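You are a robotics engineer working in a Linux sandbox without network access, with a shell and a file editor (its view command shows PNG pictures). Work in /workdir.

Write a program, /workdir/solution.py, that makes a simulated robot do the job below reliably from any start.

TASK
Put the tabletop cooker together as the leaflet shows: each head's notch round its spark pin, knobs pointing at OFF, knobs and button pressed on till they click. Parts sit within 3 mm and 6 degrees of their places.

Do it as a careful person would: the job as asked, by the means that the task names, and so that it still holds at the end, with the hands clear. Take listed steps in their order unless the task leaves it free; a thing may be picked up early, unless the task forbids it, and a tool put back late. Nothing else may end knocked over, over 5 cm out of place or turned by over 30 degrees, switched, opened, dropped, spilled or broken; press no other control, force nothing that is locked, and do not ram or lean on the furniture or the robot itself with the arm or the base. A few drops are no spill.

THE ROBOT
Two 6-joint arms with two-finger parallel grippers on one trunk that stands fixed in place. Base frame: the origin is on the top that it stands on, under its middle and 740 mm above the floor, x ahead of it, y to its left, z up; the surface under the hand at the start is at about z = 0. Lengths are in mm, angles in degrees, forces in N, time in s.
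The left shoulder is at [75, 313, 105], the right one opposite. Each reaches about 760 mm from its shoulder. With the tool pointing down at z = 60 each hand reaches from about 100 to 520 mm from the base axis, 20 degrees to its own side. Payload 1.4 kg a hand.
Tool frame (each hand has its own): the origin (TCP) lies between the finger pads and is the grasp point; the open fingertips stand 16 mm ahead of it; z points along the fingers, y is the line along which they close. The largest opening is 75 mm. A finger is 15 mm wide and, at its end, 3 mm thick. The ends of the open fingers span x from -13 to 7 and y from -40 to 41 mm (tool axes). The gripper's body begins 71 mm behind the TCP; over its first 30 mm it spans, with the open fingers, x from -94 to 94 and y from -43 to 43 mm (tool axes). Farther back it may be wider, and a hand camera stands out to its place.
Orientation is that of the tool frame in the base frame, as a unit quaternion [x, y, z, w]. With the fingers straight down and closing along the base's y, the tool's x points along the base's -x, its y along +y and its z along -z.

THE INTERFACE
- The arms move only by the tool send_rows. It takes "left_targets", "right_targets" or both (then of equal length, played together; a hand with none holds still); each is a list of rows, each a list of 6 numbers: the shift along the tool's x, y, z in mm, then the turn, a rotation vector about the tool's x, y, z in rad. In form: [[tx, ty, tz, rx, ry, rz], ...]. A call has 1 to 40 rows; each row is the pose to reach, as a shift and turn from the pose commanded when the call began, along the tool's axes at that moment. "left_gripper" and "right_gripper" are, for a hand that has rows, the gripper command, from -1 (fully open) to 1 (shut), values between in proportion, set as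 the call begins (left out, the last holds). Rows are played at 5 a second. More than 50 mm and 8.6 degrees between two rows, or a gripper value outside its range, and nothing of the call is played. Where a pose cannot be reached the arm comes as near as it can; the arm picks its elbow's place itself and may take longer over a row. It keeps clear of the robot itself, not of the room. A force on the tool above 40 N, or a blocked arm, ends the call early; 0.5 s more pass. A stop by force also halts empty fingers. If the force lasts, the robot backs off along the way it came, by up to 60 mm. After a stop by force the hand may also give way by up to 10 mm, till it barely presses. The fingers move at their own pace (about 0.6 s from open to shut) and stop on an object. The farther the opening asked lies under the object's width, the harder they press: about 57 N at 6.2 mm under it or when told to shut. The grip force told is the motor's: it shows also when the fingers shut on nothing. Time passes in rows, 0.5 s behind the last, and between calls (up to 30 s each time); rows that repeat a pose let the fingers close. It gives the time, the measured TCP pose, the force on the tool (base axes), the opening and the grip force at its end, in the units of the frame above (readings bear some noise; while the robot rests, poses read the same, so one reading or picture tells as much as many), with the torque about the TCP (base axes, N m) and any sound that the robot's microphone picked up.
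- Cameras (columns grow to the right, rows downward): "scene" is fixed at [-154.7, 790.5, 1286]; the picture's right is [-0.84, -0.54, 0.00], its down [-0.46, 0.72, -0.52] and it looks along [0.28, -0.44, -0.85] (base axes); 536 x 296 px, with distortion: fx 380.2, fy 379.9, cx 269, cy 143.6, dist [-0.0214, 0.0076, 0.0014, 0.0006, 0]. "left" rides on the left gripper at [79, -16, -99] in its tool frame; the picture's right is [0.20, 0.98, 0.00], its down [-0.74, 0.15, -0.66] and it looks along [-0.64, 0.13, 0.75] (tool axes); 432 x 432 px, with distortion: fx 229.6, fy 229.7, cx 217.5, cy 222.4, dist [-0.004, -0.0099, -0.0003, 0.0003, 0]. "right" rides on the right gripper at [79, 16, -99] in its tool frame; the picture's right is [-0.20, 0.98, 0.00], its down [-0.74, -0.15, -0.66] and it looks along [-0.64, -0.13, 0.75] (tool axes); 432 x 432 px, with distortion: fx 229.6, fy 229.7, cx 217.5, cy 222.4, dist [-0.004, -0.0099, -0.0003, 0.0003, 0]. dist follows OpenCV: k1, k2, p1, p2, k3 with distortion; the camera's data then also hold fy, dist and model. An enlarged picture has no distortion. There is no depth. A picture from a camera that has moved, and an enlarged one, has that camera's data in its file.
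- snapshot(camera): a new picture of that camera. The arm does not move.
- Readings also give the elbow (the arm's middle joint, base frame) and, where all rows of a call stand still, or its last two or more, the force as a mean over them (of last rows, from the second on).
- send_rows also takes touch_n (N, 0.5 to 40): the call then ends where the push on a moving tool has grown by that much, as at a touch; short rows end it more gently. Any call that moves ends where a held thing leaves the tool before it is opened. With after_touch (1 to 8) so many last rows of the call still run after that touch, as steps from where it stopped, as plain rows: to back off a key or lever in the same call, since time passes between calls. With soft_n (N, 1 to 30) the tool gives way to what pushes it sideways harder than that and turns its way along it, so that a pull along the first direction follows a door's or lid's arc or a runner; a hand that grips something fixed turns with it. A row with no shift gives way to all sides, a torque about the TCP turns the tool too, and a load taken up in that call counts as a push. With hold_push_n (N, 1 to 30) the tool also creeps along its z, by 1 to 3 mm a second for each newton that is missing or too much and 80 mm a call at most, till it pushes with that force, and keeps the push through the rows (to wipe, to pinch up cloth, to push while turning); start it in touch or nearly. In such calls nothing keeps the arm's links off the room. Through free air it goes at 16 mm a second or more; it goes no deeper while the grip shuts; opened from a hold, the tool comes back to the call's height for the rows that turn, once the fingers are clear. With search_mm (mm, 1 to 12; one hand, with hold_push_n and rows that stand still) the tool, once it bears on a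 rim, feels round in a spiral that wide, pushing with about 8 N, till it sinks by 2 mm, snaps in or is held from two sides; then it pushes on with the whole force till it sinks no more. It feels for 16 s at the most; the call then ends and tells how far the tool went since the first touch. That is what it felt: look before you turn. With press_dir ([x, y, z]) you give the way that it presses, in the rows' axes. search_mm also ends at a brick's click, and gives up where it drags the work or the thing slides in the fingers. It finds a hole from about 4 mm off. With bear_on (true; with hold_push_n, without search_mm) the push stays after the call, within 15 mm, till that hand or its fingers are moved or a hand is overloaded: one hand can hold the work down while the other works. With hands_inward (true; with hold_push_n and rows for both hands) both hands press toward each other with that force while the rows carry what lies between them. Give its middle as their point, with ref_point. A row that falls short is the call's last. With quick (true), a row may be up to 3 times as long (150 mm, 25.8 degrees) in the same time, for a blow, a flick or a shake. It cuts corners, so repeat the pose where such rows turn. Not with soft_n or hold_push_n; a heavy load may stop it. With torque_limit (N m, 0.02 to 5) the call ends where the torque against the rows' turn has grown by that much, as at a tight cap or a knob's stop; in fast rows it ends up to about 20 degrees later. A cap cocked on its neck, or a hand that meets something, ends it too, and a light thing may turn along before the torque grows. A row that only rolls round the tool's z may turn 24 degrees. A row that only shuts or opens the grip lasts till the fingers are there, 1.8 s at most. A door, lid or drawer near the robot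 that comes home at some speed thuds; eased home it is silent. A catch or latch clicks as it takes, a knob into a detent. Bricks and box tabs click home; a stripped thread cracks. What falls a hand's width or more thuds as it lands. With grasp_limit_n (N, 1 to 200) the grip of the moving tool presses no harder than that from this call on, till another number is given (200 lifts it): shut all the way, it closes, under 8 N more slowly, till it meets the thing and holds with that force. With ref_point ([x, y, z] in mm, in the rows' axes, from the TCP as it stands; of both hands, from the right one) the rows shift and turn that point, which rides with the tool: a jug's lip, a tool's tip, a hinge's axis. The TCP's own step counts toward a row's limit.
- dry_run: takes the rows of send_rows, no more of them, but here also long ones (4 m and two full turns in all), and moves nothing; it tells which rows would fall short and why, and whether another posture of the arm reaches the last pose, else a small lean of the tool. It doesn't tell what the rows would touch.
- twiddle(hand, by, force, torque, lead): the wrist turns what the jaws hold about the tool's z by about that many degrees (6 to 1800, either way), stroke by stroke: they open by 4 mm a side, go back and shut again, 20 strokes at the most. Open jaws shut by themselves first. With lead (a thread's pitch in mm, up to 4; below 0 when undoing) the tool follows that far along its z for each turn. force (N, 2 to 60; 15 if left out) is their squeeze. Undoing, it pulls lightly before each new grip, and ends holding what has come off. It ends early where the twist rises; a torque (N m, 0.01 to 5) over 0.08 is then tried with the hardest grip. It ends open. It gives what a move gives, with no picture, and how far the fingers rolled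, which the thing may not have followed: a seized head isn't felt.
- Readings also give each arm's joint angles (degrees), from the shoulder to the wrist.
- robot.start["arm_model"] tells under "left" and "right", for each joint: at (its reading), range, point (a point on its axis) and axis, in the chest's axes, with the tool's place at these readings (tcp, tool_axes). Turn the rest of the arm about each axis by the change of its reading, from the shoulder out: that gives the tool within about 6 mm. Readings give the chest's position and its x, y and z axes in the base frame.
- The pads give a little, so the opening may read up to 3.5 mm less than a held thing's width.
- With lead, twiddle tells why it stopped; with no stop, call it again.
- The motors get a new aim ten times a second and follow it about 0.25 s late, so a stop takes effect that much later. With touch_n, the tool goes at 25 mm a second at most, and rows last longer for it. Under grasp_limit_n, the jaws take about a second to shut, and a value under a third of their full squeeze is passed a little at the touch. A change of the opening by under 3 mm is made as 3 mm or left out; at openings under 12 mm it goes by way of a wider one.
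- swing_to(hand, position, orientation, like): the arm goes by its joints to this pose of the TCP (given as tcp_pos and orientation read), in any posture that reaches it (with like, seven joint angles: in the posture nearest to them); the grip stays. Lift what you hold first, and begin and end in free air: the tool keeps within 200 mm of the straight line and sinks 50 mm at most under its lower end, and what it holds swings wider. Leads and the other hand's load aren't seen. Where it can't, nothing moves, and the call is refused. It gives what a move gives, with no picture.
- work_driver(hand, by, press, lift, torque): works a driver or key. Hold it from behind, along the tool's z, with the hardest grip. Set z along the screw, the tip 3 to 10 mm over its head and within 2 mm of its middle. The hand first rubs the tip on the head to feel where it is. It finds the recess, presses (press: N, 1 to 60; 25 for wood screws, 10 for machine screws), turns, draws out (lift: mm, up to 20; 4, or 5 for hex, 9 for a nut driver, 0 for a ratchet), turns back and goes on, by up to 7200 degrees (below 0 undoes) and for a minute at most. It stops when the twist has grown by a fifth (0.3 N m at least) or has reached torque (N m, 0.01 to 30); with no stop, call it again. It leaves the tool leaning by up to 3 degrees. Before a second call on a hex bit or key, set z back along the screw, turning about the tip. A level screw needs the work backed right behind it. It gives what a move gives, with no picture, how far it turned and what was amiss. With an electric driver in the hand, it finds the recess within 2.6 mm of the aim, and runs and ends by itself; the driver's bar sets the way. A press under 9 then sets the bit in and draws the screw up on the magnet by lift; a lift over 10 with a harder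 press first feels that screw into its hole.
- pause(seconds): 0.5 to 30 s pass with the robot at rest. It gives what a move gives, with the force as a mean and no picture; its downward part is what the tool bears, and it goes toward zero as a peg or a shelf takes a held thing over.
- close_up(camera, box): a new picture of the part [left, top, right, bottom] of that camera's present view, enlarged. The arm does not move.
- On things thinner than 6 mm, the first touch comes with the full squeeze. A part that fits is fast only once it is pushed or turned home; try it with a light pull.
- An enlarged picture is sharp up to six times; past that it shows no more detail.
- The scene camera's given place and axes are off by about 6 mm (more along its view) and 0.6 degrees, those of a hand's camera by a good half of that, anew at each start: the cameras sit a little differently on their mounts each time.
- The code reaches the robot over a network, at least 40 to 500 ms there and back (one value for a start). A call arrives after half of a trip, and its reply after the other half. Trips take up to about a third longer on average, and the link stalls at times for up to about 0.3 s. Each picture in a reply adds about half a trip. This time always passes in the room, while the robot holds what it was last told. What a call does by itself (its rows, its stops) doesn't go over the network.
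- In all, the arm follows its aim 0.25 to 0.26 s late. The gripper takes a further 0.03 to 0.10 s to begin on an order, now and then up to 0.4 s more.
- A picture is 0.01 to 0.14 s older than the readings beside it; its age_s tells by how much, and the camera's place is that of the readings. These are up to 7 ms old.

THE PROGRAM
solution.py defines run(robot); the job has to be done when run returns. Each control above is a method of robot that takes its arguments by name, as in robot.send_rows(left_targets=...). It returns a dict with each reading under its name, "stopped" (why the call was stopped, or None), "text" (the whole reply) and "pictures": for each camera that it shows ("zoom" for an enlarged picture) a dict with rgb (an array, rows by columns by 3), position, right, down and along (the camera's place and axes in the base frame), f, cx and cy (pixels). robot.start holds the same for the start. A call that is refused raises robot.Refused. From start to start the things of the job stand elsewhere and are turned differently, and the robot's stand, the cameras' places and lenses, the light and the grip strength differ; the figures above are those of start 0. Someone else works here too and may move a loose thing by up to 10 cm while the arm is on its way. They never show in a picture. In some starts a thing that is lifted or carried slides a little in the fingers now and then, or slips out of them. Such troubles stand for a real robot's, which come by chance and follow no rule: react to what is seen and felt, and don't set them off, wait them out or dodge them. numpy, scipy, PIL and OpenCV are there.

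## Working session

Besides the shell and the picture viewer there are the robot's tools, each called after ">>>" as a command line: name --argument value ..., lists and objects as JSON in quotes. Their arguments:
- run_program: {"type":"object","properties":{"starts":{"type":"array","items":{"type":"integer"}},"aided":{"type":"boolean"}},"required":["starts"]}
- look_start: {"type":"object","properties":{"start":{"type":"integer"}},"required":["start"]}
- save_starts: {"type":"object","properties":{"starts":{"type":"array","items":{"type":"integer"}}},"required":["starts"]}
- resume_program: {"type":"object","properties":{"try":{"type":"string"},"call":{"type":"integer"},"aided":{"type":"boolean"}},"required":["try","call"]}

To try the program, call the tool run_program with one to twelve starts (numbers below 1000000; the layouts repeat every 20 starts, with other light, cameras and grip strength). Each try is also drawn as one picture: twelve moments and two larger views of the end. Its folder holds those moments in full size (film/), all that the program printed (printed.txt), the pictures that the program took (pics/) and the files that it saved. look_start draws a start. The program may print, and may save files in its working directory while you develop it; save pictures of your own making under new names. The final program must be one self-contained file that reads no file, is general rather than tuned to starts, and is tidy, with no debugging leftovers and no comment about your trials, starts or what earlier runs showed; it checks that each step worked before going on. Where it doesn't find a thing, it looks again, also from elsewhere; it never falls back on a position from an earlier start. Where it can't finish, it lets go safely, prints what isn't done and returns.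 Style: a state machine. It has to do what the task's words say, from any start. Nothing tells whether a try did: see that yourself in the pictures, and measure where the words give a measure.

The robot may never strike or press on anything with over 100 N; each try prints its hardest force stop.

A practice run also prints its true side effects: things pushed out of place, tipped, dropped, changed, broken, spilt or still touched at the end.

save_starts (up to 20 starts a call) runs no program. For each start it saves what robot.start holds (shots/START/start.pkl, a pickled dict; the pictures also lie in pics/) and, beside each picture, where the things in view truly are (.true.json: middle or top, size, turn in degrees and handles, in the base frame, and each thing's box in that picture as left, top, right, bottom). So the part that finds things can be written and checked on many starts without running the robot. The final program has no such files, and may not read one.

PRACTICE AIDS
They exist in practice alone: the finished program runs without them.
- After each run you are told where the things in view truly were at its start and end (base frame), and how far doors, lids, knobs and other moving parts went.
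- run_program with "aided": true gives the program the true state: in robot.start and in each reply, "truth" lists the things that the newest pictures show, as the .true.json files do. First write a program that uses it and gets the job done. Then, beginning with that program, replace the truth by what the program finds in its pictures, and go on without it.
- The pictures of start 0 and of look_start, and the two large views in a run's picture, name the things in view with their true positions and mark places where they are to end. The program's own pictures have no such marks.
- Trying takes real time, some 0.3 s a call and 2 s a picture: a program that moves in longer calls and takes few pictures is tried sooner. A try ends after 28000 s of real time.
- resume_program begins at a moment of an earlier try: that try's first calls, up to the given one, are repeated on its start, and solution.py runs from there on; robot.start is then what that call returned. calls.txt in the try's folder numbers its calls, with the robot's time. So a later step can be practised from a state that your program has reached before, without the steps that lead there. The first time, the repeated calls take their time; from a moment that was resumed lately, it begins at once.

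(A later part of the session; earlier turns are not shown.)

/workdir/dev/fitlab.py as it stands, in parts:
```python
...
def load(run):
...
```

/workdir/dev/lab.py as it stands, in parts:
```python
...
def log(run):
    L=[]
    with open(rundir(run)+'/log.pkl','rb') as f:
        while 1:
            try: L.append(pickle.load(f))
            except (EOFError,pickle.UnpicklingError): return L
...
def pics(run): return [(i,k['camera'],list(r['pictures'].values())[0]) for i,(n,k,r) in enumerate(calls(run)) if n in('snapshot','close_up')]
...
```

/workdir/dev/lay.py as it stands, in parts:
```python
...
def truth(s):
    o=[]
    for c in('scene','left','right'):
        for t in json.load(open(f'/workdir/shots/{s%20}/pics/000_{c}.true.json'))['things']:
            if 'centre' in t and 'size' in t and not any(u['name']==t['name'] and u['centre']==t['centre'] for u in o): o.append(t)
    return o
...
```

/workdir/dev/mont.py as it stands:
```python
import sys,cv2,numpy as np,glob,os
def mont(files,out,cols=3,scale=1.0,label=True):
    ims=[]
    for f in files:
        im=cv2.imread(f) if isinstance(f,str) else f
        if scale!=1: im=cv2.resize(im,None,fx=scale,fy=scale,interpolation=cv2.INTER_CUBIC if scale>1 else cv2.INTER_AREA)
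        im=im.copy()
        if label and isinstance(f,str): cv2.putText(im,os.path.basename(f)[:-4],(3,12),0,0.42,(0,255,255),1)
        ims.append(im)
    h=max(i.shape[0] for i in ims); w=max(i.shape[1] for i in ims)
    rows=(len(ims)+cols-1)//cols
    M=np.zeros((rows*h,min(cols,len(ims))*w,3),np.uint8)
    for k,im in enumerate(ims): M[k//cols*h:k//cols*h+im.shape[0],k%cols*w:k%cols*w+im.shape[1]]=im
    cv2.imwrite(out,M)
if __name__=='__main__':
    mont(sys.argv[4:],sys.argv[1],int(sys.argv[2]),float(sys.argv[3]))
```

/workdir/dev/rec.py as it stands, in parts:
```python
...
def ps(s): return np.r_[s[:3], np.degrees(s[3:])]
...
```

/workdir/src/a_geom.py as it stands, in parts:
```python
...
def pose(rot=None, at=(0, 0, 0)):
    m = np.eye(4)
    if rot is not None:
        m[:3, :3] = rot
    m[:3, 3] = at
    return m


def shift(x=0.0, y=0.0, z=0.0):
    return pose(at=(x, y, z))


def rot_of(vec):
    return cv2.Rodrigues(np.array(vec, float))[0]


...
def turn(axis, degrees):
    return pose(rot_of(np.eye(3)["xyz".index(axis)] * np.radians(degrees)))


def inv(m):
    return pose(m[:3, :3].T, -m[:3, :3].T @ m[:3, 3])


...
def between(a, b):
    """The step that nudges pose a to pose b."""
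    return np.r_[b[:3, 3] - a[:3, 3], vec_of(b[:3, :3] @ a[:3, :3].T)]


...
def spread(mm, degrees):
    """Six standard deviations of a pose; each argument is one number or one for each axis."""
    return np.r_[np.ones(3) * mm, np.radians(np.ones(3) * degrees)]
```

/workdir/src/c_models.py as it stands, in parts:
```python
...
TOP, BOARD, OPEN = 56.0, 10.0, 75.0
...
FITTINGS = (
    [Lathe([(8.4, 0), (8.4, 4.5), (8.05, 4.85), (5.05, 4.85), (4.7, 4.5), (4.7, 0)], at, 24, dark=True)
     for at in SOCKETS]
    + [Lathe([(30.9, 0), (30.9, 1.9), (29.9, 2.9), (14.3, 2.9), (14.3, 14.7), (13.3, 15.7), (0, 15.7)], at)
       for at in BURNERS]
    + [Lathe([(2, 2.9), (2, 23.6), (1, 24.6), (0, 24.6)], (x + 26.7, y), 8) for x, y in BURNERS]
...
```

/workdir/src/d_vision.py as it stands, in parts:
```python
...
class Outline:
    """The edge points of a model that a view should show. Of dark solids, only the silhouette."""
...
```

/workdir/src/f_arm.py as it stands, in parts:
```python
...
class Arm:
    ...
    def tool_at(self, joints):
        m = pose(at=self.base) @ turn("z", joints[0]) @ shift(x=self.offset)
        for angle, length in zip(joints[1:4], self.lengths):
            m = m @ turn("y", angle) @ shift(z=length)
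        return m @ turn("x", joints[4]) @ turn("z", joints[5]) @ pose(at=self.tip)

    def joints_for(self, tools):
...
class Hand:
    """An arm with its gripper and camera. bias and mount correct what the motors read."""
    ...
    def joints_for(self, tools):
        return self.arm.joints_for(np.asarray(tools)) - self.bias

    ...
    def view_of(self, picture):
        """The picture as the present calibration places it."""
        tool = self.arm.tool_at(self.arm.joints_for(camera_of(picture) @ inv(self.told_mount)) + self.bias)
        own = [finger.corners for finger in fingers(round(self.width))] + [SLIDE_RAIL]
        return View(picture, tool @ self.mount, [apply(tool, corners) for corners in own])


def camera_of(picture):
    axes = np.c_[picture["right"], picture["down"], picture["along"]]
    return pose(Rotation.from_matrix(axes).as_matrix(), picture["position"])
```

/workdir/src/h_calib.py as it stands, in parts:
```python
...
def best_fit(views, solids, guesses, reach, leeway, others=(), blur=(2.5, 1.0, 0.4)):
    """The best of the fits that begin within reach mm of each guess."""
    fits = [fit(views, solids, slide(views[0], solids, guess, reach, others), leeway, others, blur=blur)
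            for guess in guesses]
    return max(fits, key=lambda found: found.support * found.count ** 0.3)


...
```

>>> run_program --starts '[2,24,25,10,31,13,35,16,39,47]' --aided true

```text
start 2: the program ran to its end; ended at 130 s after 127 calls; force stops 0; side effects: none; picture: runs/008_start2/film.png
truly, at the start (base frame, mm): tabletop cooker middle [381.0, 87.0, 41.0], turned -88.0 degrees; drip ring middle [234.0, 459.0, 16.0], turned -90.0 degrees; burner head middle [413.0, 312.0, 20.0], turned -115.0 degrees; flame ring middle [333.0, 312.0, 17.0], turned -90.0 degrees; burner lid middle [253.0, 312.0, 16.0], turned -90.0 degrees; pan support middle [438.0, 442.0, 33.0], turned -173.0 degrees; drip ring middle [204.0, -339.0, 16.0], turned 53.0 degrees; burner head middle [380.0, -163.0, 20.0], turned -69.0 degrees; flame ring middle [358.0, -279.0, 17.0], turned -4.0 degrees; burner lid middle [220.0, -152.0, 16.0], turned -94.0 degrees; pan support middle [457.0, -323.0, 28.0], turned -92.0 degrees; cooker knob middle [557.0, 393.0, 14.0], turned -86.0 degrees; cooker knob middle [459.0, -169.0, 24.0], turned -94.0 degrees; spark button middle [325.0, 471.0, 19.0], turned -38.0 degrees; drying board middle [334.0, -243.0, 5.0], turned -94.0 degrees; drying board middle [373.0, 395.0, 5.0], turned -90.0 degrees
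truly, at the end (base frame, mm): tabletop cooker middle [381.0, 87.0, 41.0], turned -88.0 degrees; drip ring middle [234.0, 459.0, 16.0], turned -90.0 degrees; burner head middle [413.0, 312.0, 20.0], turned -115.0 degrees; flame ring middle [333.0, 312.0, 17.0], turned -90.0 degrees; burner lid middle [253.0, 312.0, 16.0], turned -90.0 degrees; pan support middle [438.0, 442.0, 33.0], turned -173.0 degrees; drip ring middle [204.0, -339.0, 16.0], turned 53.0 degrees; burner head middle [380.0, -163.0, 20.0], turned -69.0 degrees; flame ring middle [358.0, -279.0, 17.0], turned -4.0 degrees; burner lid middle [220.0, -152.0, 16.0], turned -94.0 degrees; pan support middle [457.0, -323.0, 28.0], turned -92.0 degrees; cooker knob middle [557.0, 393.0, 14.0], turned -86.0 degrees; cooker knob middle [459.0, -169.0, 24.0], turned -94.0 degrees; spark button middle [325.0, 471.0, 19.0], turned -38.0 degrees; drying board middle [334.0, -243.0, 5.0], turned -94.0 degrees; drying board middle [373.0, 395.0, 5.0], turned -90.0 degrees

start 24: the program ran to its end; ended at 173 s after 127 calls; force stops 0; side effects: none; picture: runs/008_start24/film.png
truly, at the start (base frame, mm): tabletop cooker middle [358.0, 130.0, 41.0], turned -90.0 degrees; drip ring middle [231.0, 573.0, 13.0], turned 107.0 degrees; burner head middle [413.0, 362.0, 20.0], turned -115.0 degrees; flame ring middle [324.0, 353.0, 17.0], turned -68.0 degrees; burner lid middle [209.0, 346.0, 14.0], turned -32.0 degrees; pan support middle [526.0, 529.0, 28.0], turned 144.0 degrees; drip ring middle [334.0, -226.0, 16.0], turned -124.0 degrees; burner head middle [413.0, -102.0, 20.0], turned -65.0 degrees; flame ring middle [317.0, -70.0, 17.0], turned 98.0 degrees; burner lid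 middle [205.0, -100.0, 13.0], turned -128.0 degrees; pan support middle [497.0, -247.0, 28.0], turned 169.0 degrees; cooker knob middle [566.0, 401.0, 14.0], turned 64.0 degrees; cooker knob middle [493.0, -102.0, 24.0], turned -90.0 degrees; spark button middle [361.0, 425.0, 19.0], turned -90.0 degrees; drying board middle [373.0, -185.0, 5.0], turned -90.0 degrees; drying board middle [373.0, 445.0, 5.0], turned -90.0 degrees
truly, at the end (base frame, mm): tabletop cooker middle [358.0, 130.0, 41.0], turned -90.0 degrees; drip ring middle [231.0, 573.0, 13.0], turned 107.0 degrees; burner head middle [413.0, 362.0, 20.0], turned -115.0 degrees; flame ring middle [324.0, 353.0, 17.0], turned -68.0 degrees; burner lid middle [209.0, 346.0, 14.0], turned -32.0 degrees; pan support middle [526.0, 529.0, 28.0], turned 144.0 degrees; drip ring middle [334.0, -226.0, 16.0], turned -124.0 degrees; burner head middle [413.0, -102.0, 20.0], turned -65.0 degrees; flame ring middle [317.0, -70.0, 17.0], turned 98.0 degrees; burner lid middle [205.0, -100.0, 13.0], turned -128.0 degrees; pan support middle [497.0, -247.0, 28.0], turned 169.0 degrees; cooker knob middle [566.0, 401.0, 14.0], turned 64.0 degrees; cooker knob middle [493.0, -102.0, 24.0], turned -90.0 degrees; spark button middle [361.0, 425.0, 19.0], turned -90.0 degrees; drying board middle [373.0, -185.0, 5.0], turned -90.0 degrees; drying board middle [373.0, 445.0, 5.0], turned -90.0 degrees

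start 25: the program ran to its end; ended at 134 s after 129 calls; force stops 0; side effects: none; picture: runs/008_start25/film.png
truly, at the start (base frame, mm): tabletop cooker middle [391.0, 75.0, 41.0], turned -90.0 degrees; drip ring middle [261.0, 494.0, 16.0], turned -120.0 degrees; burner head middle [408.0, 330.0, 20.0], turned 159.0 degrees; flame ring middle [232.0, 302.0, 17.0], turned 160.0 degrees; burner lid middle [300.0, 380.0, 16.0], turned 179.0 degrees; pan support middle [468.0, 537.0, 28.0], turned -108.0 degrees; drip ring middle [311.0, -365.0, 16.0], turned -177.0 degrees; burner head middle [397.0, -192.0, 20.0], turned -111.0 degrees; flame ring middle [249.0, -206.0, 17.0], turned -18.0 degrees; burner lid middle [527.0, -254.0, 12.0], turned -19.0 degrees; pan support middle [482.0, -365.0, 28.0], turned -92.0 degrees; cooker knob middle [485.0, 314.0, 24.0], turned -91.0 degrees; cooker knob middle [479.0, -173.0, 24.0], turned -91.0 degrees; spark button middle [248.0, 372.0, 19.0], turned 158.0 degrees; drying board middle [357.0, -254.0, 5.0], turned -91.0 degrees; drying board middle [366.0, 398.0, 5.0], turned -91.0 degrees
truly, at the end (base frame, mm): tabletop cooker middle [391.0, 75.0, 41.0], turned -90.0 degrees; drip ring middle [261.0, 494.0, 16.0], turned -120.0 degrees; burner head middle [408.0, 330.0, 20.0], turned 159.0 degrees; flame ring middle [232.0, 302.0, 17.0], turned 160.0 degrees; burner lid middle [300.0, 380.0, 16.0], turned 179.0 degrees; pan support middle [468.0, 537.0, 28.0], turned -108.0 degrees; drip ring middle [311.0, -365.0, 16.0], turned -177.0 degrees; burner head middle [397.0, -192.0, 20.0], turned -111.0 degrees; flame ring middle [249.0, -206.0, 17.0], turned -18.0 degrees; burner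 lid middle [527.0, -254.0, 12.0], turned -19.0 degrees; pan support middle [482.0, -365.0, 28.0], turned -92.0 degrees; cooker knob middle [485.0, 314.0, 24.0], turned -91.0 degrees; cooker knob middle [479.0, -173.0, 24.0], turned -91.0 degrees; spark button middle [248.0, 372.0, 19.0], turned 158.0 degrees; drying board middle [357.0, -254.0, 5.0], turned -91.0 degrees; drying board middle [366.0, 398.0, 5.0], turned -91.0 degrees

start 10: the program ran to its end; ended at 136 s after 121 calls; force stops 0; side effects: none; picture: runs/008_start10/film.png
truly, at the start (base frame, mm): tabletop cooker middle [358.0, 80.0, 41.0], turned -90.0 degrees; drip ring middle [234.0, 517.0, 15.0], turned -129.0 degrees; burner head middle [443.0, 323.0, 20.0], turned 118.0 degrees; flame ring middle [330.0, 312.0, 17.0], turned -86.0 degrees; burner lid middle [229.0, 291.0, 16.0], turned 56.0 degrees; pan support middle [417.0, 530.0, 28.0], turned 65.0 degrees; drip ring middle [266.0, -363.0, 15.0], turned -21.0 degrees; burner head middle [409.0, -166.0, 20.0], turned -70.0 degrees; flame ring middle [329.0, -159.0, 17.0], turned -95.0 degrees; pan support middle [434.0, -326.0, 33.0], turned 7.0 degrees; cooker knob middle [537.0, 370.0, 20.0], turned 104.0 degrees; cooker knob middle [518.0, -200.0, 24.0], turned -36.0 degrees; spark button middle [329.0, 370.0, 19.0], turned 176.0 degrees; drying board middle [362.0, -245.0, 5.0], turned -95.0 degrees; drying board middle [364.0, 398.0, 5.0], turned -86.0 degrees; cooker leaflet middle [643.0, 80.0, 133.0], turned -90.0 degrees
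truly, at the end (base frame, mm): tabletop cooker middle [358.0, 80.0, 41.0], turned -90.0 degrees; drip ring middle [234.0, 517.0, 15.0], turned -129.0 degrees; burner head middle [443.0, 323.0, 20.0], turned 118.0 degrees; flame ring middle [330.0, 312.0, 17.0], turned -86.0 degrees; burner lid middle [229.0, 291.0, 16.0], turned 56.0 degrees; pan support middle [417.0, 530.0, 28.0], turned 65.0 degrees; drip ring middle [266.0, -363.0, 15.0], turned -21.0 degrees; burner head middle [409.0, -166.0, 20.0], turned -70.0 degrees; flame ring middle [329.0, -159.0, 17.0], turned -95.0 degrees; burner lid middle [227.0, -159.0, 16.0], turned -150.0 degrees; pan support middle [434.0, -326.0, 33.0], turned 7.0 degrees; cooker knob middle [537.0, 370.0, 20.0], turned 104.0 degrees; cooker knob middle [518.0, -200.0, 24.0], turned -36.0 degrees; spark button middle [329.0, 370.0, 19.0], turned 176.0 degrees; drying board middle [362.0, -245.0, 5.0], turned -95.0 degrees; drying board middle [364.0, 398.0, 5.0], turned -86.0 degrees

start 31: the program ran to its end; ended at 155 s after 127 calls; force stops 0; side effects: none; picture: runs/008_start31/film.png
truly, at the start (base frame, mm): tabletop cooker middle [358.0, 80.0, 41.0], turned -90.0 degrees; burner head middle [413.0, 312.0, 20.0], turned -115.0 degrees; flame ring middle [322.0, 285.0, 17.0], turned -118.0 degrees; burner lid middle [229.0, 338.0, 16.0], turned 103.0 degrees; pan support middle [472.0, 440.0, 33.0], turned 86.0 degrees; drip ring middle [213.0, -337.0, 15.0], turned 163.0 degrees; burner head middle [382.0, -169.0, 20.0], turned 41.0 degrees; flame ring middle [209.0, -228.0, 17.0], turned -48.0 degrees; burner lid middle [334.0, -254.0, 16.0], turned 89.0 degrees; pan support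 middle [460.0, -305.0, 33.0], turned 163.0 degrees; cooker knob middle [511.0, 320.0, 24.0], turned -157.0 degrees; cooker knob middle [487.0, -170.0, 24.0], turned -94.0 degrees; spark button middle [367.0, 466.0, 19.0], turned -27.0 degrees; drying board middle [362.0, -245.0, 5.0], turned -94.0 degrees; drying board middle [373.0, 395.0, 5.0], turned -90.0 degrees; cooker leaflet middle [645.0, 103.0, 133.0], turned -90.0 degrees
truly, at the end (base frame, mm): tabletop cooker middle [358.0, 80.0, 41.0], turned -90.0 degrees; drip ring middle [224.0, 523.0, 13.0], turned -129.0 degrees; burner head middle [413.0, 312.0, 20.0], turned -115.0 degrees; burner lid middle [229.0, 338.0, 16.0], turned 103.0 degrees; pan support middle [472.0, 440.0, 33.0], turned 86.0 degrees; drip ring middle [213.0, -337.0, 15.0], turned 163.0 degrees; burner head middle [382.0, -169.0, 20.0], turned 41.0 degrees; flame ring middle [209.0, -228.0, 17.0], turned -48.0 degrees; burner lid middle [334.0, -254.0, 16.0], turned 89.0 degrees; pan support middle [460.0, -305.0, 33.0], turned 163.0 degrees; cooker knob middle [511.0, 320.0, 24.0], turned -157.0 degrees; cooker knob middle [487.0, -170.0, 24.0], turned -94.0 degrees; spark button middle [367.0, 466.0, 19.0], turned -27.0 degrees; drying board middle [362.0, -245.0, 5.0], turned -94.0 degrees; drying board middle [373.0, 395.0, 5.0], turned -90.0 degrees; cooker leaflet middle [645.0, 103.0, 133.0], turned -90.0 degrees

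start 13: the program ran to its end; ended at 130 s after 124 calls; force stops 0; side effects: none; picture: runs/008_start13/film.png
truly, at the start (base frame, mm): tabletop cooker middle [313.0, 128.0, 41.0], turned -92.0 degrees; drip ring middle [180.0, 502.0, 16.0], turned -78.0 degrees; burner head middle [385.0, 350.0, 20.0], turned 26.0 degrees; flame ring middle [283.0, 362.0, 17.0], turned -90.0 degrees; burner lid middle [172.0, 348.0, 16.0], turned -66.0 degrees; pan support middle [381.0, 589.0, 28.0], turned 82.0 degrees; drip ring middle [260.0, -236.0, 16.0], turned -24.0 degrees; burner head middle [355.0, -98.0, 20.0], turned -66.0 degrees; burner lid middle [195.0, -95.0, 16.0], turned -91.0 degrees; pan support middle [466.0, -259.0, 28.0], turned -71.0 degrees; cooker knob middle [492.0, 395.0, 20.0], turned -52.0 degrees; cooker knob middle [453.0, -119.0, 24.0], turned 3.0 degrees; spark button middle [311.0, 425.0, 19.0], turned -90.0 degrees; drying board middle [323.0, 445.0, 5.0], turned -90.0 degrees; drying board middle [313.0, -180.0, 5.0], turned -91.0 degrees; napkin middle [104.0, 839.0, 17.0], its own corners [[75.0, 813.0, 1.0], [20.0, 874.0, 10.0], [144.0, 982.0, 1.0], [176.0, 742.0, 4.0]], 32% lying open
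truly, at the end (base frame, mm): tabletop cooker middle [313.0, 128.0, 41.0], turned -92.0 degrees; drip ring middle [180.0, 502.0, 16.0], turned -78.0 degrees; burner head middle [385.0, 350.0, 20.0], turned 26.0 degrees; flame ring middle [283.0, 362.0, 17.0], turned -90.0 degrees; burner lid middle [172.0, 348.0, 16.0], turned -66.0 degrees; pan support middle [381.0, 589.0, 28.0], turned 82.0 degrees; drip ring middle [260.0, -236.0, 16.0], turned -24.0 degrees; burner head middle [355.0, -98.0, 20.0], turned -66.0 degrees; flame ring middle [275.0, -97.0, 17.0], turned -91.0 degrees; pan support middle [466.0, -259.0, 28.0], turned -71.0 degrees; cooker knob middle [492.0, 395.0, 20.0], turned -52.0 degrees; cooker knob middle [453.0, -119.0, 24.0], turned 3.0 degrees; spark button middle [311.0, 425.0, 19.0], turned -90.0 degrees; drying board middle [313.0, -180.0, 5.0], turned -91.0 degrees; drying board middle [323.0, 445.0, 5.0], turned -90.0 degrees; cooker leaflet middle [593.0, 130.0, 133.0], turned -90.0 degrees

start 35: the program crashed; ended at 15 s after 14 calls; force stops 0; side effects: none; picture: runs/008_start35/film.png
truly, at the start (base frame, mm): tabletop cooker middle [337.0, 191.0, 41.0], turned -90.0 degrees; drip ring middle [240.0, 565.0, 16.0], turned 104.0 degrees; burner head middle [413.0, 412.0, 20.0], turned -115.0 degrees; flame ring middle [333.0, 412.0, 17.0], turned -90.0 degrees; burner lid middle [206.0, 424.0, 13.0], turned -50.0 degrees; pan support middle [454.0, 625.0, 28.0], turned -103.0 degrees; drip ring middle [270.0, -262.0, 15.0], turned -16.0 degrees; burner head middle [413.0, -52.0, 20.0], turned -65.0 degrees; flame ring middle [297.0, -37.0, 17.0], turned -16.0 degrees; burner lid middle [205.0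, -32.0, 13.0], turned 94.0 degrees; pan support middle [523.0, -190.0, 28.0], turned -84.0 degrees; cooker knob middle [547.0, 430.0, 19.0], turned 81.0 degrees; cooker knob middle [504.0, -74.0, 24.0], turned 104.0 degrees; spark button middle [307.0, 466.0, 19.0], turned 25.0 degrees; drying board middle [373.0, -135.0, 5.0], turned -90.0 degrees; drying board middle [373.0, 495.0, 5.0], turned -90.0 degrees
truly, at the end (base frame, mm): tabletop cooker middle [337.0, 191.0, 41.0], turned -90.0 degrees; drip ring middle [240.0, 565.0, 16.0], turned 104.0 degrees; burner head middle [413.0, 412.0, 20.0], turned -115.0 degrees; flame ring middle [333.0, 412.0, 17.0], turned -90.0 degrees; burner lid middle [206.0, 424.0, 13.0], turned -50.0 degrees; pan support middle [454.0, 625.0, 28.0], turned -103.0 degrees; drip ring middle [270.0, -262.0, 15.0], turned -16.0 degrees; burner head middle [413.0, -52.0, 20.0], turned -65.0 degrees; flame ring middle [297.0, -37.0, 17.0], turned -16.0 degrees; burner lid middle [205.0, -32.0, 13.0], turned 94.0 degrees; pan support middle [523.0, -190.0, 28.0], turned -84.0 degrees; cooker knob middle [547.0, 430.0, 19.0], turned 81.0 degrees; cooker knob middle [504.0, -74.0, 24.0], turned 104.0 degrees; drying board middle [373.0, -135.0, 5.0], turned -90.0 degrees; drying board middle [373.0, 495.0, 5.0], turned -90.0 degrees; cooker leaflet middle [643.0, 180.0, 133.0], turned -90.0 degrees
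Traceback (most recent call last):
  File "solution.py", line 825, in run
    try: _run(Rec(robot))
         ~~~~^^^^^^^^^^^^
  File "solution.py", line 766, in run
    T=Terrain(bodies(),ground); S=[]
  File "solution.py", line 509, in __init__
    self.heights = heights_of(bodies, ground)
                   ~~~~~~~~~~^^^^^^^^^^^^^^^^
  File "solution.py", line 495, in heights_of
    points = apply(where, skin(solids))
  File "solution.py", line 49, in apply
    return np.asarray(points, float) @ m[:3, :3].T + m[:3, 3]
                                       ~^^^^^^^^
TypeError: 'NoneType' object is not subscriptable

start 16: the program ran to its end; ended at 168 s after 127 calls; force stops 0; side effects: none; picture: runs/008_start16/film.png
truly, at the start (base frame, mm): tabletop cooker middle [349.0, 39.0, 41.0], turned -88.0 degrees; drip ring middle [240.0, 439.0, 16.0], turned -112.0 degrees; burner head middle [427.0, 284.0, 20.0], turned -146.0 degrees; flame ring middle [333.0, 262.0, 17.0], turned -90.0 degrees; burner lid middle [253.0, 262.0, 16.0], turned -90.0 degrees; pan support middle [399.0, 479.0, 28.0], turned -164.0 degrees; drip ring middle [294.0, -378.0, 16.0], turned 83.0 degrees; burner head middle [413.0, -202.0, 20.0], turned -65.0 degrees; flame ring middle [293.0, -175.0, 17.0], turned 48.0 degrees; burner lid middle [206.0, -171.0, 13.0], turned -5.0 degrees; pan support middle [488.0, -401.0, 28.0], turned 4.0 degrees; cooker knob middle [503.0, 270.0, 24.0], turned 1.0 degrees; cooker knob middle [545.0, -233.0, 20.0], turned 147.0 degrees; spark button middle [361.0, 325.0, 19.0], turned -90.0 degrees; drying board middle [373.0, -285.0, 5.0], turned -90.0 degrees; drying board middle [373.0, 345.0, 5.0], turned -90.0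 degrees
truly, at the end (base frame, mm): tabletop cooker middle [349.0, 39.0, 41.0], turned -88.0 degrees; drip ring middle [240.0, 439.0, 16.0], turned -112.0 degrees; burner head middle [427.0, 284.0, 20.0], turned -146.0 degrees; flame ring middle [333.0, 262.0, 17.0], turned -90.0 degrees; burner lid middle [253.0, 262.0, 16.0], turned -90.0 degrees; pan support middle [399.0, 479.0, 28.0], turned -164.0 degrees; drip ring middle [294.0, -378.0, 16.0], turned 83.0 degrees; burner head middle [413.0, -202.0, 20.0], turned -65.0 degrees; flame ring middle [293.0, -175.0, 17.0], turned 48.0 degrees; burner lid middle [206.0, -171.0, 13.0], turned -5.0 degrees; pan support middle [488.0, -401.0, 28.0], turned 4.0 degrees; cooker knob middle [503.0, 270.0, 24.0], turned 1.0 degrees; cooker knob middle [545.0, -233.0, 20.0], turned 147.0 degrees; spark button middle [361.0, 325.0, 19.0], turned -90.0 degrees; drying board middle [373.0, -285.0, 5.0], turned -90.0 degrees; drying board middle [373.0, 345.0, 5.0], turned -90.0 degrees

start 39: the program ran to its end; ended at 129 s after 129 calls; force stops 0; side effects: none; picture: runs/008_start39/film.png
truly, at the start (base frame, mm): tabletop cooker middle [358.0, -20.0, 41.0], turned -90.0 degrees; drip ring middle [241.0, 410.0, 15.0], turned -120.0 degrees; burner head middle [413.0, 212.0, 20.0], turned -115.0 degrees; flame ring middle [320.0, 183.0, 17.0], turned 1.0 degrees; burner lid middle [208.0, 207.0, 14.0], turned 57.0 degrees; pan support middle [463.0, 398.0, 28.0], turned -111.0 degrees; drip ring middle [216.0, -372.0, 16.0], turned -81.0 degrees; burner head middle [413.0, -252.0, 20.0], turned -65.0 degrees; flame ring middle [322.0, -348.0, 17.0], turned 107.0 degrees; burner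 lid middle [310.0, -226.0, 16.0], turned -162.0 degrees; pan support middle [460.0, -371.0, 33.0], turned -4.0 degrees; cooker knob middle [498.0, 236.0, 24.0], turned 137.0 degrees; cooker knob middle [493.0, -252.0, 24.0], turned -90.0 degrees; spark button middle [361.0, 275.0, 19.0], turned -90.0 degrees; drying board middle [373.0, 295.0, 5.0], turned -90.0 degrees; drying board middle [373.0, -335.0, 5.0], turned -90.0 degrees
truly, at the end (base frame, mm): tabletop cooker middle [358.0, -20.0, 41.0], turned -90.0 degrees; drip ring middle [241.0, 410.0, 15.0], turned -120.0 degrees; burner head middle [413.0, 212.0, 20.0], turned -115.0 degrees; flame ring middle [320.0, 183.0, 17.0], turned 1.0 degrees; burner lid middle [208.0, 207.0, 14.0], turned 57.0 degrees; pan support middle [463.0, 398.0, 28.0], turned -111.0 degrees; drip ring middle [216.0, -372.0, 16.0], turned -81.0 degrees; burner head middle [413.0, -252.0, 20.0], turned -65.0 degrees; flame ring middle [322.0, -348.0, 17.0], turned 107.0 degrees; burner lid middle [310.0, -226.0, 16.0], turned -162.0 degrees; pan support middle [460.0, -371.0, 33.0], turned -4.0 degrees; cooker knob middle [498.0, 236.0, 24.0], turned 137.0 degrees; cooker knob middle [493.0, -252.0, 24.0], turned -90.0 degrees; spark button middle [361.0, 275.0, 19.0], turned -90.0 degrees; drying board middle [373.0, 295.0, 5.0], turned -90.0 degrees; drying board middle [373.0, -335.0, 5.0], turned -90.0 degrees

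start 47: the program ran to its end; ended at 135 s after 127 calls; force stops 0; side effects: none; picture: runs/008_start47/film.png
truly, at the start (base frame, mm): tabletop cooker middle [373.0, 87.0, 41.0], turned -91.0 degrees; drip ring middle [211.0, 503.0, 14.0], turned -21.0 degrees; burner head middle [408.0, 320.0, 20.0], turned -116.0 degrees; flame ring middle [328.0, 321.0, 17.0], turned -91.0 degrees; burner lid middle [214.0, 358.0, 16.0], turned -100.0 degrees; pan support middle [432.0, 516.0, 28.0], turned -63.0 degrees; drip ring middle [259.0, -368.0, 14.0], turned 50.0 degrees; burner head middle [413.0, -152.0, 20.0], turned -65.0 degrees; flame ring middle [333.0, -152.0, 17.0], turned -90.0 degrees; burner lid middle [208.0, -186.0, 14.0], turned -66.0 degrees; pan support middle [480.0, -343.0, 28.0], turned 160.0 degrees; cooker knob middle [508.0, 352.0, 24.0], turned 99.0 degrees; cooker knob middle [493.0, -152.0, 24.0], turned -90.0 degrees; spark button middle [357.0, 384.0, 19.0], turned -91.0 degrees; drying board middle [373.0, -235.0, 5.0], turned -90.0 degrees; drying board middle [369.0, 404.0, 5.0], turned -91.0 degrees
truly, at the end (base frame, mm): tabletop cooker middle [373.0, 87.0, 41.0], turned -91.0 degrees; drip ring middle [211.0, 503.0, 14.0], turned -21.0 degrees; burner head middle [408.0, 320.0, 20.0], turned -116.0 degrees; flame ring middle [328.0, 321.0, 17.0], turned -91.0 degrees; burner lid middle [214.0, 358.0, 16.0], turned -100.0 degrees; pan support middle [432.0, 516.0, 28.0], turned -63.0 degrees; drip ring middle [259.0, -368.0, 14.0], turned 50.0 degrees; burner head middle [413.0, -152.0, 20.0], turned -65.0 degrees; flame ring middle [333.0, -152.0, 17.0], turned -90.0 degrees; burner lid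 middle [208.0, -186.0, 14.0], turned -66.0 degrees; pan support middle [480.0, -343.0, 28.0], turned 160.0 degrees; cooker knob middle [508.0, 352.0, 24.0], turned 99.0 degrees; cooker knob middle [493.0, -152.0, 24.0], turned -90.0 degrees; spark button middle [357.0, 384.0, 19.0], turned -91.0 degrees; drying board middle [373.0, -235.0, 5.0], turned -90.0 degrees; drying board middle [369.0, 404.0, 5.0], turned -91.0 degrees
```

```bash
cd /workdir; grep -h -E "find|mount|joints|no van" runs/008*/dbg.txt | cut -c1-150
```

```text
[4 5s] find -35 (343.4 84.7 47.9 y-1.7 t2.6) 0.79 1124
[20 23s] mount left [-2.9  1.4  2.  -0.   0.5  0.1] 0.55 1516
[37 46s] mount right [-1.5 -4.   4.   0.   0.2 -0.2] 0.52 1518
[38 51s] joints [ 7.6 -8.6 -0.   0.8 -1.1 -0.2  0.2 -1.9 -0.9 -1.5 -0.5  0.2  0.1 -0.2  0.2 -0.7] (351.0 76.1 56.0 y-0.8 t0.0) miss [1.3 3.4 3.2 1.6 1
[4 5s] find -35 (312.9 119.3 60.6 y-0.9 t2.7) 0.75 1221
[20 21s] mount left [-3.3  2.2  3.6  0.1  0.2  0.1] 0.52 1519
[37 43s] mount right [ 1.4 -3.3 -1.3  0.2  0.4 -0.6] 0.51 1515
[38 48s] joints [-18.6  14.4   0.    0.7   1.4  -0.1   0.9   2.    0.6   1.    2.1   0.3   0.3  -1.1   0.8  -1.3] (294.3 133.7 56.0 y-0.2 t0.0) miss [
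[4 5s] find -35 (332.2 37.3 56.5 y-0.2 t1.0) 0.75 967
[20 26s] mount left [ 0.4 -0.8 -1.3  0.1  0.1  0.1] 0.57 1501
[37 53s] mount right [ 1.6  0.8  2.5  0.3  0.7 -0.4] 0.57 1508
[38 59s] joints [11.1  3.4  0.   2.8 -0.1  0.1  0.2 -0.8 -1.5 -2.4  1.2 -0.2  0.7 -2.9  1.9 -0.8] (343.3 40.6 56.0 y2.6 t0.0) miss [0.7 2.4 2.6 2.2 3.
[4 4s] find -35 (371.1 79.1 62.9 y0.8 t0.9) 0.62 1163
[20 21s] mount left [ 1.7 -3.5 -3.9  0.1  0.6 -0.1] 0.55 1489
[37 42s] mount right [-4.6 -1.7  7.6 -0.1  0.7 -0.2] 0.56 1526
[38 48s] joints [-3.4  9.6  0.   2.4  0.6 -0.3  0.9  0.8  0.3 -1.9  0.5 -0.3  1.  -0.6  1.   1.7] (367.7 88.7 56.0 y3.2 t0.0) miss [1.6 2.7 1.6 1.6 2.
[4 5s] find -35 (338.0 140.3 49.1 y3.5 t2.3) 0.62 1228
[20 26s] mount left [ 5.   0.1 -0.  -0.2  0.3  0.2] 0.51 1496
[37 54s] mount right [ 4.3 -2.8 -0.5  0.1  0.1 -0.4] 0.51 1515
[38 60s] joints [13.2 -9.9  0.  -3.4 -0.8 -0.5  0.2 -1.3 -0.9  3.   0.2 -0.1  0.6 -1.1  0.9 -1.6] (351.1 130.4 56.0 y0.1 t0.0) miss [1.2 1.8 2.5 1.9 1
[6 6s] find -55 (377.0 45.9 65.9 y3.1 t6.0) 0.69 1106
[22 23s] mount left [1.8 1.1 5.3 0.1 0.5 0.2] 0.57 1523
[39 44s] mount right [ 4.2  2.1 -5.7 -0.4  0.2 -0.6] 0.57 1473
[40 50s] joints [-9.4 41.8  0.   0.2  1.5 -0.1  1.6  4.2 -1.9  2.   3.  -0.4  0.8 -1.9  1.4  1.1] (367.6 87.8 56.0 y3.3 t0.0) miss [1.4 3.6 2.1 1.9 2.
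[6 7s] find -55 (367.9 58.9 52.4 y4.7 t6.6) 0.37 1169
[10 12s] find -35 (340.6 83.9 61.3 y-1.5 t3.2) 0.57 820
[26 32s] mount left [ 6.   3.3 -2.5  0.3  0.3  0.4] 0.58 1510
[43 56s] mount right [ 1.5  4.5 -5.  -0.1  0.1 -0.3] 0.52 1479
[44 61s] joints [-5.2  2.9 -0.   3.6  1.6  0.   1.1  3.4  0.3  1.1  3.3 -0.1  0.7 -1.2  3.1 -1.3] (335.4 86.7 56.0 y2.1 t0.0) miss [1.2 2.  2.4 2.8 2.
[4 5s] find -35 (318.8 222.5 49.4 y-1.7 t4.0) 0.42 1094
[8 9s] find -15 (312.5 209.5 43.9 y-0.4 t1.9) 0.44 987
[4 4s] find -35 (340.2 -9.1 45.0 y0.8 t3.2) 0.4 1028
[6 6s] find -55 (347.4 -9.9 42.9 y-1.3 t3.1) 0.55 1064
[22 23s] mount left [-3.9  3.8  3.7 -0.   0.3  0.2] 0.52 1513
[39 45s] mount right [-7.1  2.2  6.2 -0.3  0.2 -0.2] 0.55 1514
[40 49s] joints [  4.8 -16.4  -0.    0.4  -1.5  -0.4   0.4  -2.8  -1.3  -1.3   0.2  -0.    0.5  -0.9   2.6  -1.6] (352.3 -26.4 56.0 y-0.8 t0.0) miss [
[4 5s] find -35 (361.8 90.0 55.9 y-1.0 t0.4) 0.6 1175
[20 22s] mount left [-0.3 -3.8 -2.8  0.1  0.1  0. ] 0.53 1487
[37 44s] mount right [ 6.2 -2.6 -1.2  0.1  0.4 -0.6] 0.57 1516
[38 49s] joints [ 1.4 -4.3  0.  -0.1 -0.1 -0.6  0.9 -1.1  0.7  0.4 -0.  -0.1  0.8 -0.5  0.7 -0.2] (363.2 85.7 56.0 y-1.1 t0.0) miss [1.4 1.  1.4 1.7 2
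```

```bash
cd /workdir/dev; cat > cal1.py <<'E'
from lab import *
from multiprocessing import Pool
def ckof(s):
    t=[t for t in truth(s) if t['name']=='tabletop cooker'][0]; return shift(*t['centre'][:2],TOP)@turn('z',t['yaw']+90)@shift(-8)
def hands(s):
    L=log(f'00[78]_start{s}')
    class R: start=L[0][2]
    H={n:Hand(R,n) for n in('left','right')}; c=[l[2] for l in L if l[1]=='calib'][0]
    for n,h in H.items(): h.bias,h.mount=c['H'][n]
    return H,c['ck'],L
def job(s):
    H,ck,L=hands(s); S=[]
    for i,c,p in pics(f'00[78]_start{s}'):
        if 'dist' not in p: continue
        h=H[c]; v=h.view_of(p)
        if len(Outline(v,FITTINGS,ck).uv)<500: continue
        f=best_fit([v],FITTINGS,[ck],15,spread(8,2),blur=(3,2,1,.5))
        if f.support>.55: S.append((c,h.arm.joints_for(camera_of(p)@inv(h.told_mount)),inv(v.camera)@f.pose,f.doubt))
    return S
ST=[0,12,2,24,25,10,31,13,16,39,47]
if __name__=='__main__':
    pickle.dump(dict(zip(ST,Pool(2).map(job,ST))),open('sight.pkl','wb'))
E
OMP_NUM_THREADS=1 python3 cal1.py; cat > cal2.py <<'E'
from cal1 import *
D=pickle.load(open('sight.pkl','rb')); np.set_printoptions(precision=1)
for s in ST:
    H,_,L=hands(s); ck=ckof(s)
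    for n,h in H.items():
        S=[x for x in D[s] if x[0]==n]
        W=[np.linalg.cholesky(np.linalg.inv(4*x[3]+np.diag(spread(.8,.2)**2))).T for x in S]
        o=[]
        for sj,sr,st in((3,.01,.01),(3,4,.01),(3,4,20)):
            def m(x): return np.concatenate([w@between(ck@turn('z',x[12]),h.arm.tool_at(q+x[:6])@pose(rot_of(np.radians(x[6:9])),x[9:12])@h.mount@M) for w,(_,q,M,_) in zip(W,S)]+[x[:6]/sj,x[6:9]/sr,x[9:12]/st,x[12:]/.3])
            r=least_squares(m,np.zeros(13),loss='cauchy',f_scale=3); o.append((r.x,np.sqrt(np.mean(r.fun[:6*len(S)]**2))))
        print(s,n[0],len(S),o[0][0][:6],'%.2f'%o[0][1],o[1][0][:9],'%.2f'%o[1][1],o[2][0][6:12],'%.2f'%o[2][1])
E
python3 cal2.py
```

```text
0 l 11 [-0.3 -1.   0.9 -1.9  0.5  1.7] 1.15 [-0.1 -1.1  1.  -1.9  0.7  1.4 -0.3  0.1  0.4] 1.14 [-0.3  0.   1.1  2.3  0.7 -1.8] 1.00
0 r 6 [ 0.   1.8 -1.8  1.2  1.  -4.7] 1.63 [-0.1  1.8 -1.9  1.1  1.2 -1.8 -0.3  0.6 -3.1] 1.53 [-0.3  0.4 -3.2 -2.7 -1.4 -3.8] 1.27
12 l 11 [ 0.8  2.3 -1.9  1.8  1.1 -0.7] 2.64 [ 0.8  1.7 -1.3  1.1  0.9 -1.1  0.2  0.7  0.5] 2.62 [ 0.2  0.7 -0.4 -2.8 -0.8 -2.3] 2.64
12 r 7 [-1.4  1.9 -1.8  2.3 -1.2 -1.6] 1.21 [-1.4  1.9 -1.9  2.4 -1.5 -1.4  0.3  0.1 -0.2] 1.16 [ 0.2 -0.1 -1.1 -2.9 -1.1 -6. ] 1.11
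2 l 9 [ 0.7  0.7 -0.5  1.1  0.3 -2.1] 1.16 [ 0.5  0.3 -0.   0.5  0.  -1.4  0.3  0.6 -0.6] 1.06 [ 0.3  0.6 -1.3  0.3 -0.7 -0.6] 1.05
2 r 6 [-0.1  0.2  0.3 -0.4  1.   2.1] 0.96 [-0.1 -0.2  0.8 -0.8  0.9  2.1  0.2  0.3  0. ] 0.95 [ 0.2  0.2  1.3  1.7  1.4 -1.2] 0.75
24 l 11 [-1.1 -0.8  0.5 -1.4 -0.9  3.1] 1.12 [-0.8 -0.8  0.4 -1.3 -0.9  1.3 -0.  -0.1  2. ] 1.08 [ 0.  -0.1  2.1  1.9  0.2 -2. ] 0.97
24 r 5 [ 0.4 -0.5  1.5 -1.5  1.1 -1.4] 0.88 [ 0.3 -0.9  2.  -1.9  1.1 -0.7 -0.1  0.3 -0.9] 0.80 [-0.   0.4 -1.   1.5 -0.2  2.7] 0.74
25 l 11 [ 0.8  3.7 -2.3  4.3 -2.   1. ] 3.78 [ 0.4  1.4 -0.2  1.8 -2.4  5.4  0.7  2.6 -3.5] 3.18 [ 0.7  1.5  1.7 -5.9  5.2 -4.3] 3.37
25 r 7 [ 0.6 -0.1  0.2 -1.5  1.3  1.3] 1.34 [ 0.6  0.3 -0.3 -0.9  1.3  1.3  0.  -0.6  0. ] 1.10 [-0.  -0.6  0.8 -0.3  0.7 -2. ] 1.07
10 l 9 [-0.7 -0.8  0.7 -1.8 -0.8 -1.4] 0.96 [-0.8 -1.1  1.  -2.2 -0.7 -0.4 -0.1  0.3 -1.1] 0.91 [-0.1  0.2 -0.9  2.1  0.  -2. ] 0.74
10 r 6 [-0.1  0.7 -0.8 -0.   0.  -1.2] 0.81 [-0.   0.7 -0.7 -0.2  0.1 -2.  -0.1  0.1  0.9] 0.77 [-0.1  0.1 -0.7 -1.  -1.5 -2.6] 0.70
31 l 11 [ 1.6  3.1 -2.1  3.5  0.2  0.5] 2.57 [ 1.7  2.  -1.   2.3  0.4  0.9 -0.1  1.3 -0.3] 2.42 [-0.1  1.3  0.3 -1.6  0.5 -1.8] 2.41
31 r 8 [ 1.2  1.1 -1.4 -0.3  2.6 -1.9] 1.32 [ 1.   1.2 -1.5 -0.1  2.5 -0.4  0.1 -0.3 -1.5] 1.26 [-0.1 -0.4 -1.3 -0.9  0.  -4.9] 1.17
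13 l 9 [ 1.5  2.5 -1.8  2.1  0.7  1.5] 2.12 [ 1.4  2.  -1.3  1.7  0.7  2.2 -0.   0.5 -0.8] 2.06 [-0.   0.6  0.9 -0.8  1.6  0.3] 2.07
13 r 6 [ 0.7  0.4  0.1 -1.2  0.6 -1.4] 1.60 [ 0.7  0.4  0.2 -1.2  0.6 -2.1  0.1  0.   0.8] 1.63 [ 0.  -0.1 -0.9  0.2 -1.6 -1.2] 1.51
16 l 9 [-0.5  0.1  0.2 -0.7 -1.3 -2. ] 1.12 [-0.5 -0.3  0.6 -1.1 -1.3 -2.7  0.   0.4  0.8] 1.04 [ 0.1  0.4 -1.1 -0.1 -1.7 -3.1] 0.98
16 r 7 [ 1.2 -0.6  1.3 -3.   1.6 -0.9] 1.75 [ 1.  -0.7  1.4 -3.1  1.6  0.8 -0.   0.1 -1.8] 1.77 [ 0.1  0.  -0.6  4.5  0.1 -1.8] 1.09
39 l 9 [-1.1 -1.4  1.5 -2.8 -1.1 -1.1] 1.89 [-1.  -0.8  0.6 -1.9 -1.2 -1.9  0.1 -0.7  0.8] 1.83 [ 0.1 -0.5 -0.7  3.9 -1.6 -3.2] 1.45
39 r 8 [ 1.1  0.5 -0.3 -0.7  2.4 -1.7] 1.22 [ 0.9  0.3 -0.  -1.   2.3  0.1  0.1  0.3 -2. ] 1.14 [ 0.1  0.3 -1.2  0.2  0.7 -1.6] 1.12
47 l 9 [ 0.2 -0.5  0.5 -0.9  0.7  0.5] 1.10 [ 0.3 -0.4  0.5 -0.9  0.7 -0.8 -0.  -0.   1.4] 1.07 [-0.  -0.1  0.4  0.1 -0.9 -2.3] 1.04
47 r 6 [-0.2  0.5 -0.1 -0.3  0.4 -0.4] 1.22 [-0.2  0.4  0.  -0.4  0.5  0.2 -0.   0.1 -0.5] 1.23 [-0.1 -0.1 -0.3  0.9  0.1 -3.8] 0.97
```

```bash
cd /workdir/dev; cat > cal3.py <<'E'
from cal1 import *
D=pickle.load(open('sight.pkl','rb')); np.set_printoptions(precision=1)
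for s,n in((12,'left'),(25,'left'),(31,'left'),(39,'left'),(16,'right')):
    H,_,L=hands(s); ck=ckof(s); h=H[n]; print(s,n)
    for c,q,M,_ in D[s]:
        if c!=n: continue
        T=ck@inv(M)@inv(h.mount); A=turn('z',-q[0]); R=h.arm.tool_at(q)
        print(q.round().astype(int),(A@shift(*-h.arm.base*[1,1,0])@R)[[0,2],3].round().astype(int),h.arm.joints_for(T)-q,ps(between(A@R,A@T)))
E
python3 cal3.py
```

```text
12 left
[-35  -7  74  97   0   0] [242 221] [ 1.7  1.6 -0.5  1.5  1.   1.1] [-2.   5.  -4.4 -0.7  2.6  0.4]
[-5 17 64 89  0  1] [345 154] [ 0.6  3.3 -3.9  3.2  1.3  0.1] [ 3.1 -0.4 -1.7 -1.3  2.5  0.2]
[ -6  12  71  87 -10 -44] [339 150] [ 0.8  2.5 -2.5  1.9  1.4  0.2] [ 3.   0.8 -2.9 -1.3  1.9  0.4]
[-5 13 70 87 10 45] [343 152] [ 0.5  3.  -3.3  2.9  1.1  0.3] [ 1.9  0.  -2.4 -1.1  2.6  0.1]
[-4 17 66 97  1  2] [304 150] [ 0.4  2.8 -3.4  2.5  1.1 -0.1] [ 4.  -1.1 -0.1 -1.1  1.9  0.5]
[-14 -15 101  65   0   1] [282 147] [ 1.6  2.2 -0.9  1.   1.8  1. ] [ 0.8  3.3 -6.1 -1.2  2.3 -0.2]
[-50 -12  92  97  -1   1] [182 164] [2.2 0.6 0.7 1.1 0.4 1.6] [-6.6  6.9 -3.5 -0.4  2.4  0.6]
[ -6 -12  93  96  -2   2] [181 160] [ 1.6  2.3 -1.2  0.7  1.5  1.5] [ 3.4  1.9 -1.9 -1.5  1.9  0.1]
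[ 4 -7 74 96 -1  1] [251 224] [ 0.7  2.1 -1.3  1.2  1.6  0. ] [ 2.8 -1.6 -3.1 -1.5  1.9  0.2]
[-31  -7  74  96  -1   1] [250 224] [ 1.5  1.5 -0.5  1.4  1.1  1. ] [-1.7  4.3 -4.5 -0.8  2.4  0.3]
[-21  16  53  89  -2   1] [378 211] [ 1.1  3.7 -4.5  3.9  1.9  0.9] [ 2.   2.4 -4.7 -1.5  3.1 -0.4]
25 left
[-35  -7  75  97   0  -1] [240 219] [ 2.5  4.1 -2.5  4.2 -1.2  6.1] [-3.8 18.4 -5.4  2.3  5.9 -3.2]
[-56  -7  74  98   0  -1] [241 221] [ 3.5  2.1 -0.1  3.8 -1.3  7.2] [-12.2  23.3  -7.7   2.6   5.9  -3.3]
[-31  30  46  94   0   1] [396 151] [ 0.6  6.1 -8.2  7.6 -1.8  4.6] [-2.2 13.  -4.8  2.3  5.6 -3.7]
[-31  25  54  92 -10 -44] [388 150] [ 0.6  5.2 -6.2  6.1 -1.5  4.5] [-3.9 11.3 -6.1  2.   5.9 -3.6]
[-31  24  54  91  10  44] [391 155] [ 0.8  6.2 -7.9  7.8 -1.9  4.8] [ 0.  13.9 -6.1  2.5  5.4 -3.6]
[-35  24  55  95   1   1] [354 149] [ 1.2  5.6 -6.9  6.9 -1.9  4.8] [-2.  16.8 -2.8  2.1  5.7 -3.5]
[-40   3  85  63   0   0] [363 149] [ 2.1  4.1 -2.8  4.6 -0.5  5.7] [ -5.4  19.1 -13.9   2.9   6.   -2.8]
[-51 -12  91  95   2  -2] [195 166] [ 3.7  3.2 -1.   3.7 -2.1  7.1] [-9.4 23.4 -3.7  2.3  5.9 -3.3]
[ -7 -12  92  94   2  -1] [193 162] [ 0.   5.2 -3.2  3.3 -1.7  4.1] [ 2.8  8.  -1.8  1.9  5.1 -4. ]
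[-31  -7  72  94   2  -2] [263 231] [ 1.9  4.  -2.3  4.  -1.1  5.5] [-2.9 16.3 -8.7  2.7  5.7 -2.9]
[-22  16  52  86   2  -1] [391 217] [ 0.3  5.9 -6.8  6.7 -1.1  4.3] [  0.1   8.7 -10.5   2.6   5.7  -3.2]
31 left
[-35  -8  76  97   0  -1] [236 218] [ 2.1  3.3 -2.   3.3  0.4  3.5] [-2.5 10.2 -4.4  0.3  4.6 -1.3]
[-55  -7  74  97   0   0] [241 220] [ 3.4  2.4 -0.9  3.3  0.7  4.7] [-7.5 15.6 -5.8  0.2  4.8 -1.3]
[-15  -8  75  97   0   1] [238 220] [ 0.9  3.9 -2.6  3.2  0.6  2.6] [ 0.9  4.  -4.2 -0.1  4.5 -1.8]
[-28  18  62  90   0   1] [349 156] [ 1.6  4.2 -4.8  4.9  0.5  3.1] [-1.  10.6 -3.5 -0.1  4.4 -1.5]
[-28  13  70  87 -10 -43] [344 148] [ 1.3  4.1 -4.1  4.1  0.3  2.8] [-0.9  8.4 -5.4  0.1  4.6 -1.5]
[-28  13  69  87  10  44] [347 152] [ 1.8  4.4 -4.5  5.1  0.5  3.6] [ 0.  11.4 -5.3  0.   4.3 -1.8]
[-31  18  64  98   1   2] [309 150] [ 1.8  4.  -4.5  4.5  0.3  3.3] [ 0.2 11.5 -0.8 -0.5  4.  -1.4]
[-39  -9  96  63   0   1] [312 148] [ 2.7  3.6 -1.9  3.   1.5  4.2] [ -2.9  13.5 -11.2   0.5   4.7  -1.8]
[-51 -11  91  96   0  -2] [192 167] [ 4.9  3.9 -2.7  4.1  1.   6.4] [-4.5 18.   1.  -1.   5.3 -1.6]
[-31  -7  73  94   0  -1] [258 227] [ 2.3  3.2 -1.9  3.1  0.9  3.8] [-2.  10.6 -6.3  0.2  4.5 -1.6]
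[-22  15  54  87   0   0] [383 214] [ 0.8  5.1 -6.   5.8  0.6  2.5] [ 0.6  5.7 -7.7  0.3  4.9 -1.8]
39 left
[-35  -7  74  99   1   0] [235 222] [-1.3 -1.5  0.5 -1.8 -1.2 -1.9] [ 3.4 -3.6  3.8  0.6 -2.7  0.9]
[-55  -7  75  98   0   1] [239 220] [-2.5 -0.6 -0.1 -1.5 -1.8 -3. ] [ 5.3 -7.4  3.5  0.9 -2.3  0.9]
[-40  35  38  98   0   0] [409 154] [-1.2 -3.   4.5 -4.6 -1.4 -1.6] [ 3.4 -6.1  1.1  1.  -3.   0.6]
[-39  27  50  91 -10 -43] [402 149] [-1.1 -2.   2.7 -3.5 -0.9 -1.7] [ 5.1 -6.2  2.2  0.5 -3.1  0.7]
[-40  29  47  93  10  44] [407 154] [-1.6 -3.3  4.9 -5.1 -2.4 -2.1] [ 1.9 -5.2  1.8  1.9 -3.2  1. ]
[-44  28  50  97   1   2] [369 149] [-1.1 -2.3  3.3 -4.  -1.4 -1.8] [ 3.9 -4.8 -0.5  1.2 -2.9  0.9]
[-48   7  81  63   0   0] [381 148] [-1.6 -1.8  2.  -2.9 -2.  -1.7] [ 2.5 -6.1  4.1  0.8 -2.8  0.8]
[-48 -12  93 101   1   2] [162 165] [-1.8 -1.2  0.2 -1.5 -1.  -2.5] [ 4.3 -4.2  1.1  1.  -2.5  0.7]
[-28  -7  74 100   1   2] [231 220] [-1.  -1.7  0.9 -2.  -1.  -1.8] [ 2.8 -2.6  3.3  0.5 -2.9  1. ]
16 right
[44 37 34 99  0  0] [414 152] [ 1.4 -1.8  3.4 -4.1  2.  -0. ] [ 6.2  4.7 -1.7 -1.9 -2.5  1.1]
[ 44  31  44  95 -10 -44] [411 151] [ 1.2 -1.1  2.  -3.5  2.2 -0.3] [ 7.7  2.1 -0.9 -2.2 -2.6  1.1]
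[44 28 48 93 10 43] [405 154] [ 1.5 -1.   1.9 -3.2  1.5  0.1] [ 6.6  6.2 -1.1 -1.5 -2.3  1.1]
[49 23 55 92  1  0] [370 153] [ 1.5 -1.1  2.1 -3.4  2.1  0.1] [ 6.4  3.4 -2.1 -2.  -2.4  1. ]
[52  9 77 64 -1 -1] [396 152] [ 1.6 -0.7  1.6 -3.1  2.5 -0.5] [ 5.9  3.4  0.4 -2.3 -2.3  0.7]
[ 49 -12  92 101  -1   0] [165 167] [ 2.1 -0.3 -0.  -1.8  1.6  1.1] [ 7.   2.6 -0.5 -1.5 -2.2  1.1]
[ 29  -6  72 101  -2   1] [233 224] [ 1.4 -1.2  0.9 -2.3  1.4  0.1] [ 5.1  1.8  1.1 -1.4 -2.6  1. ]
```

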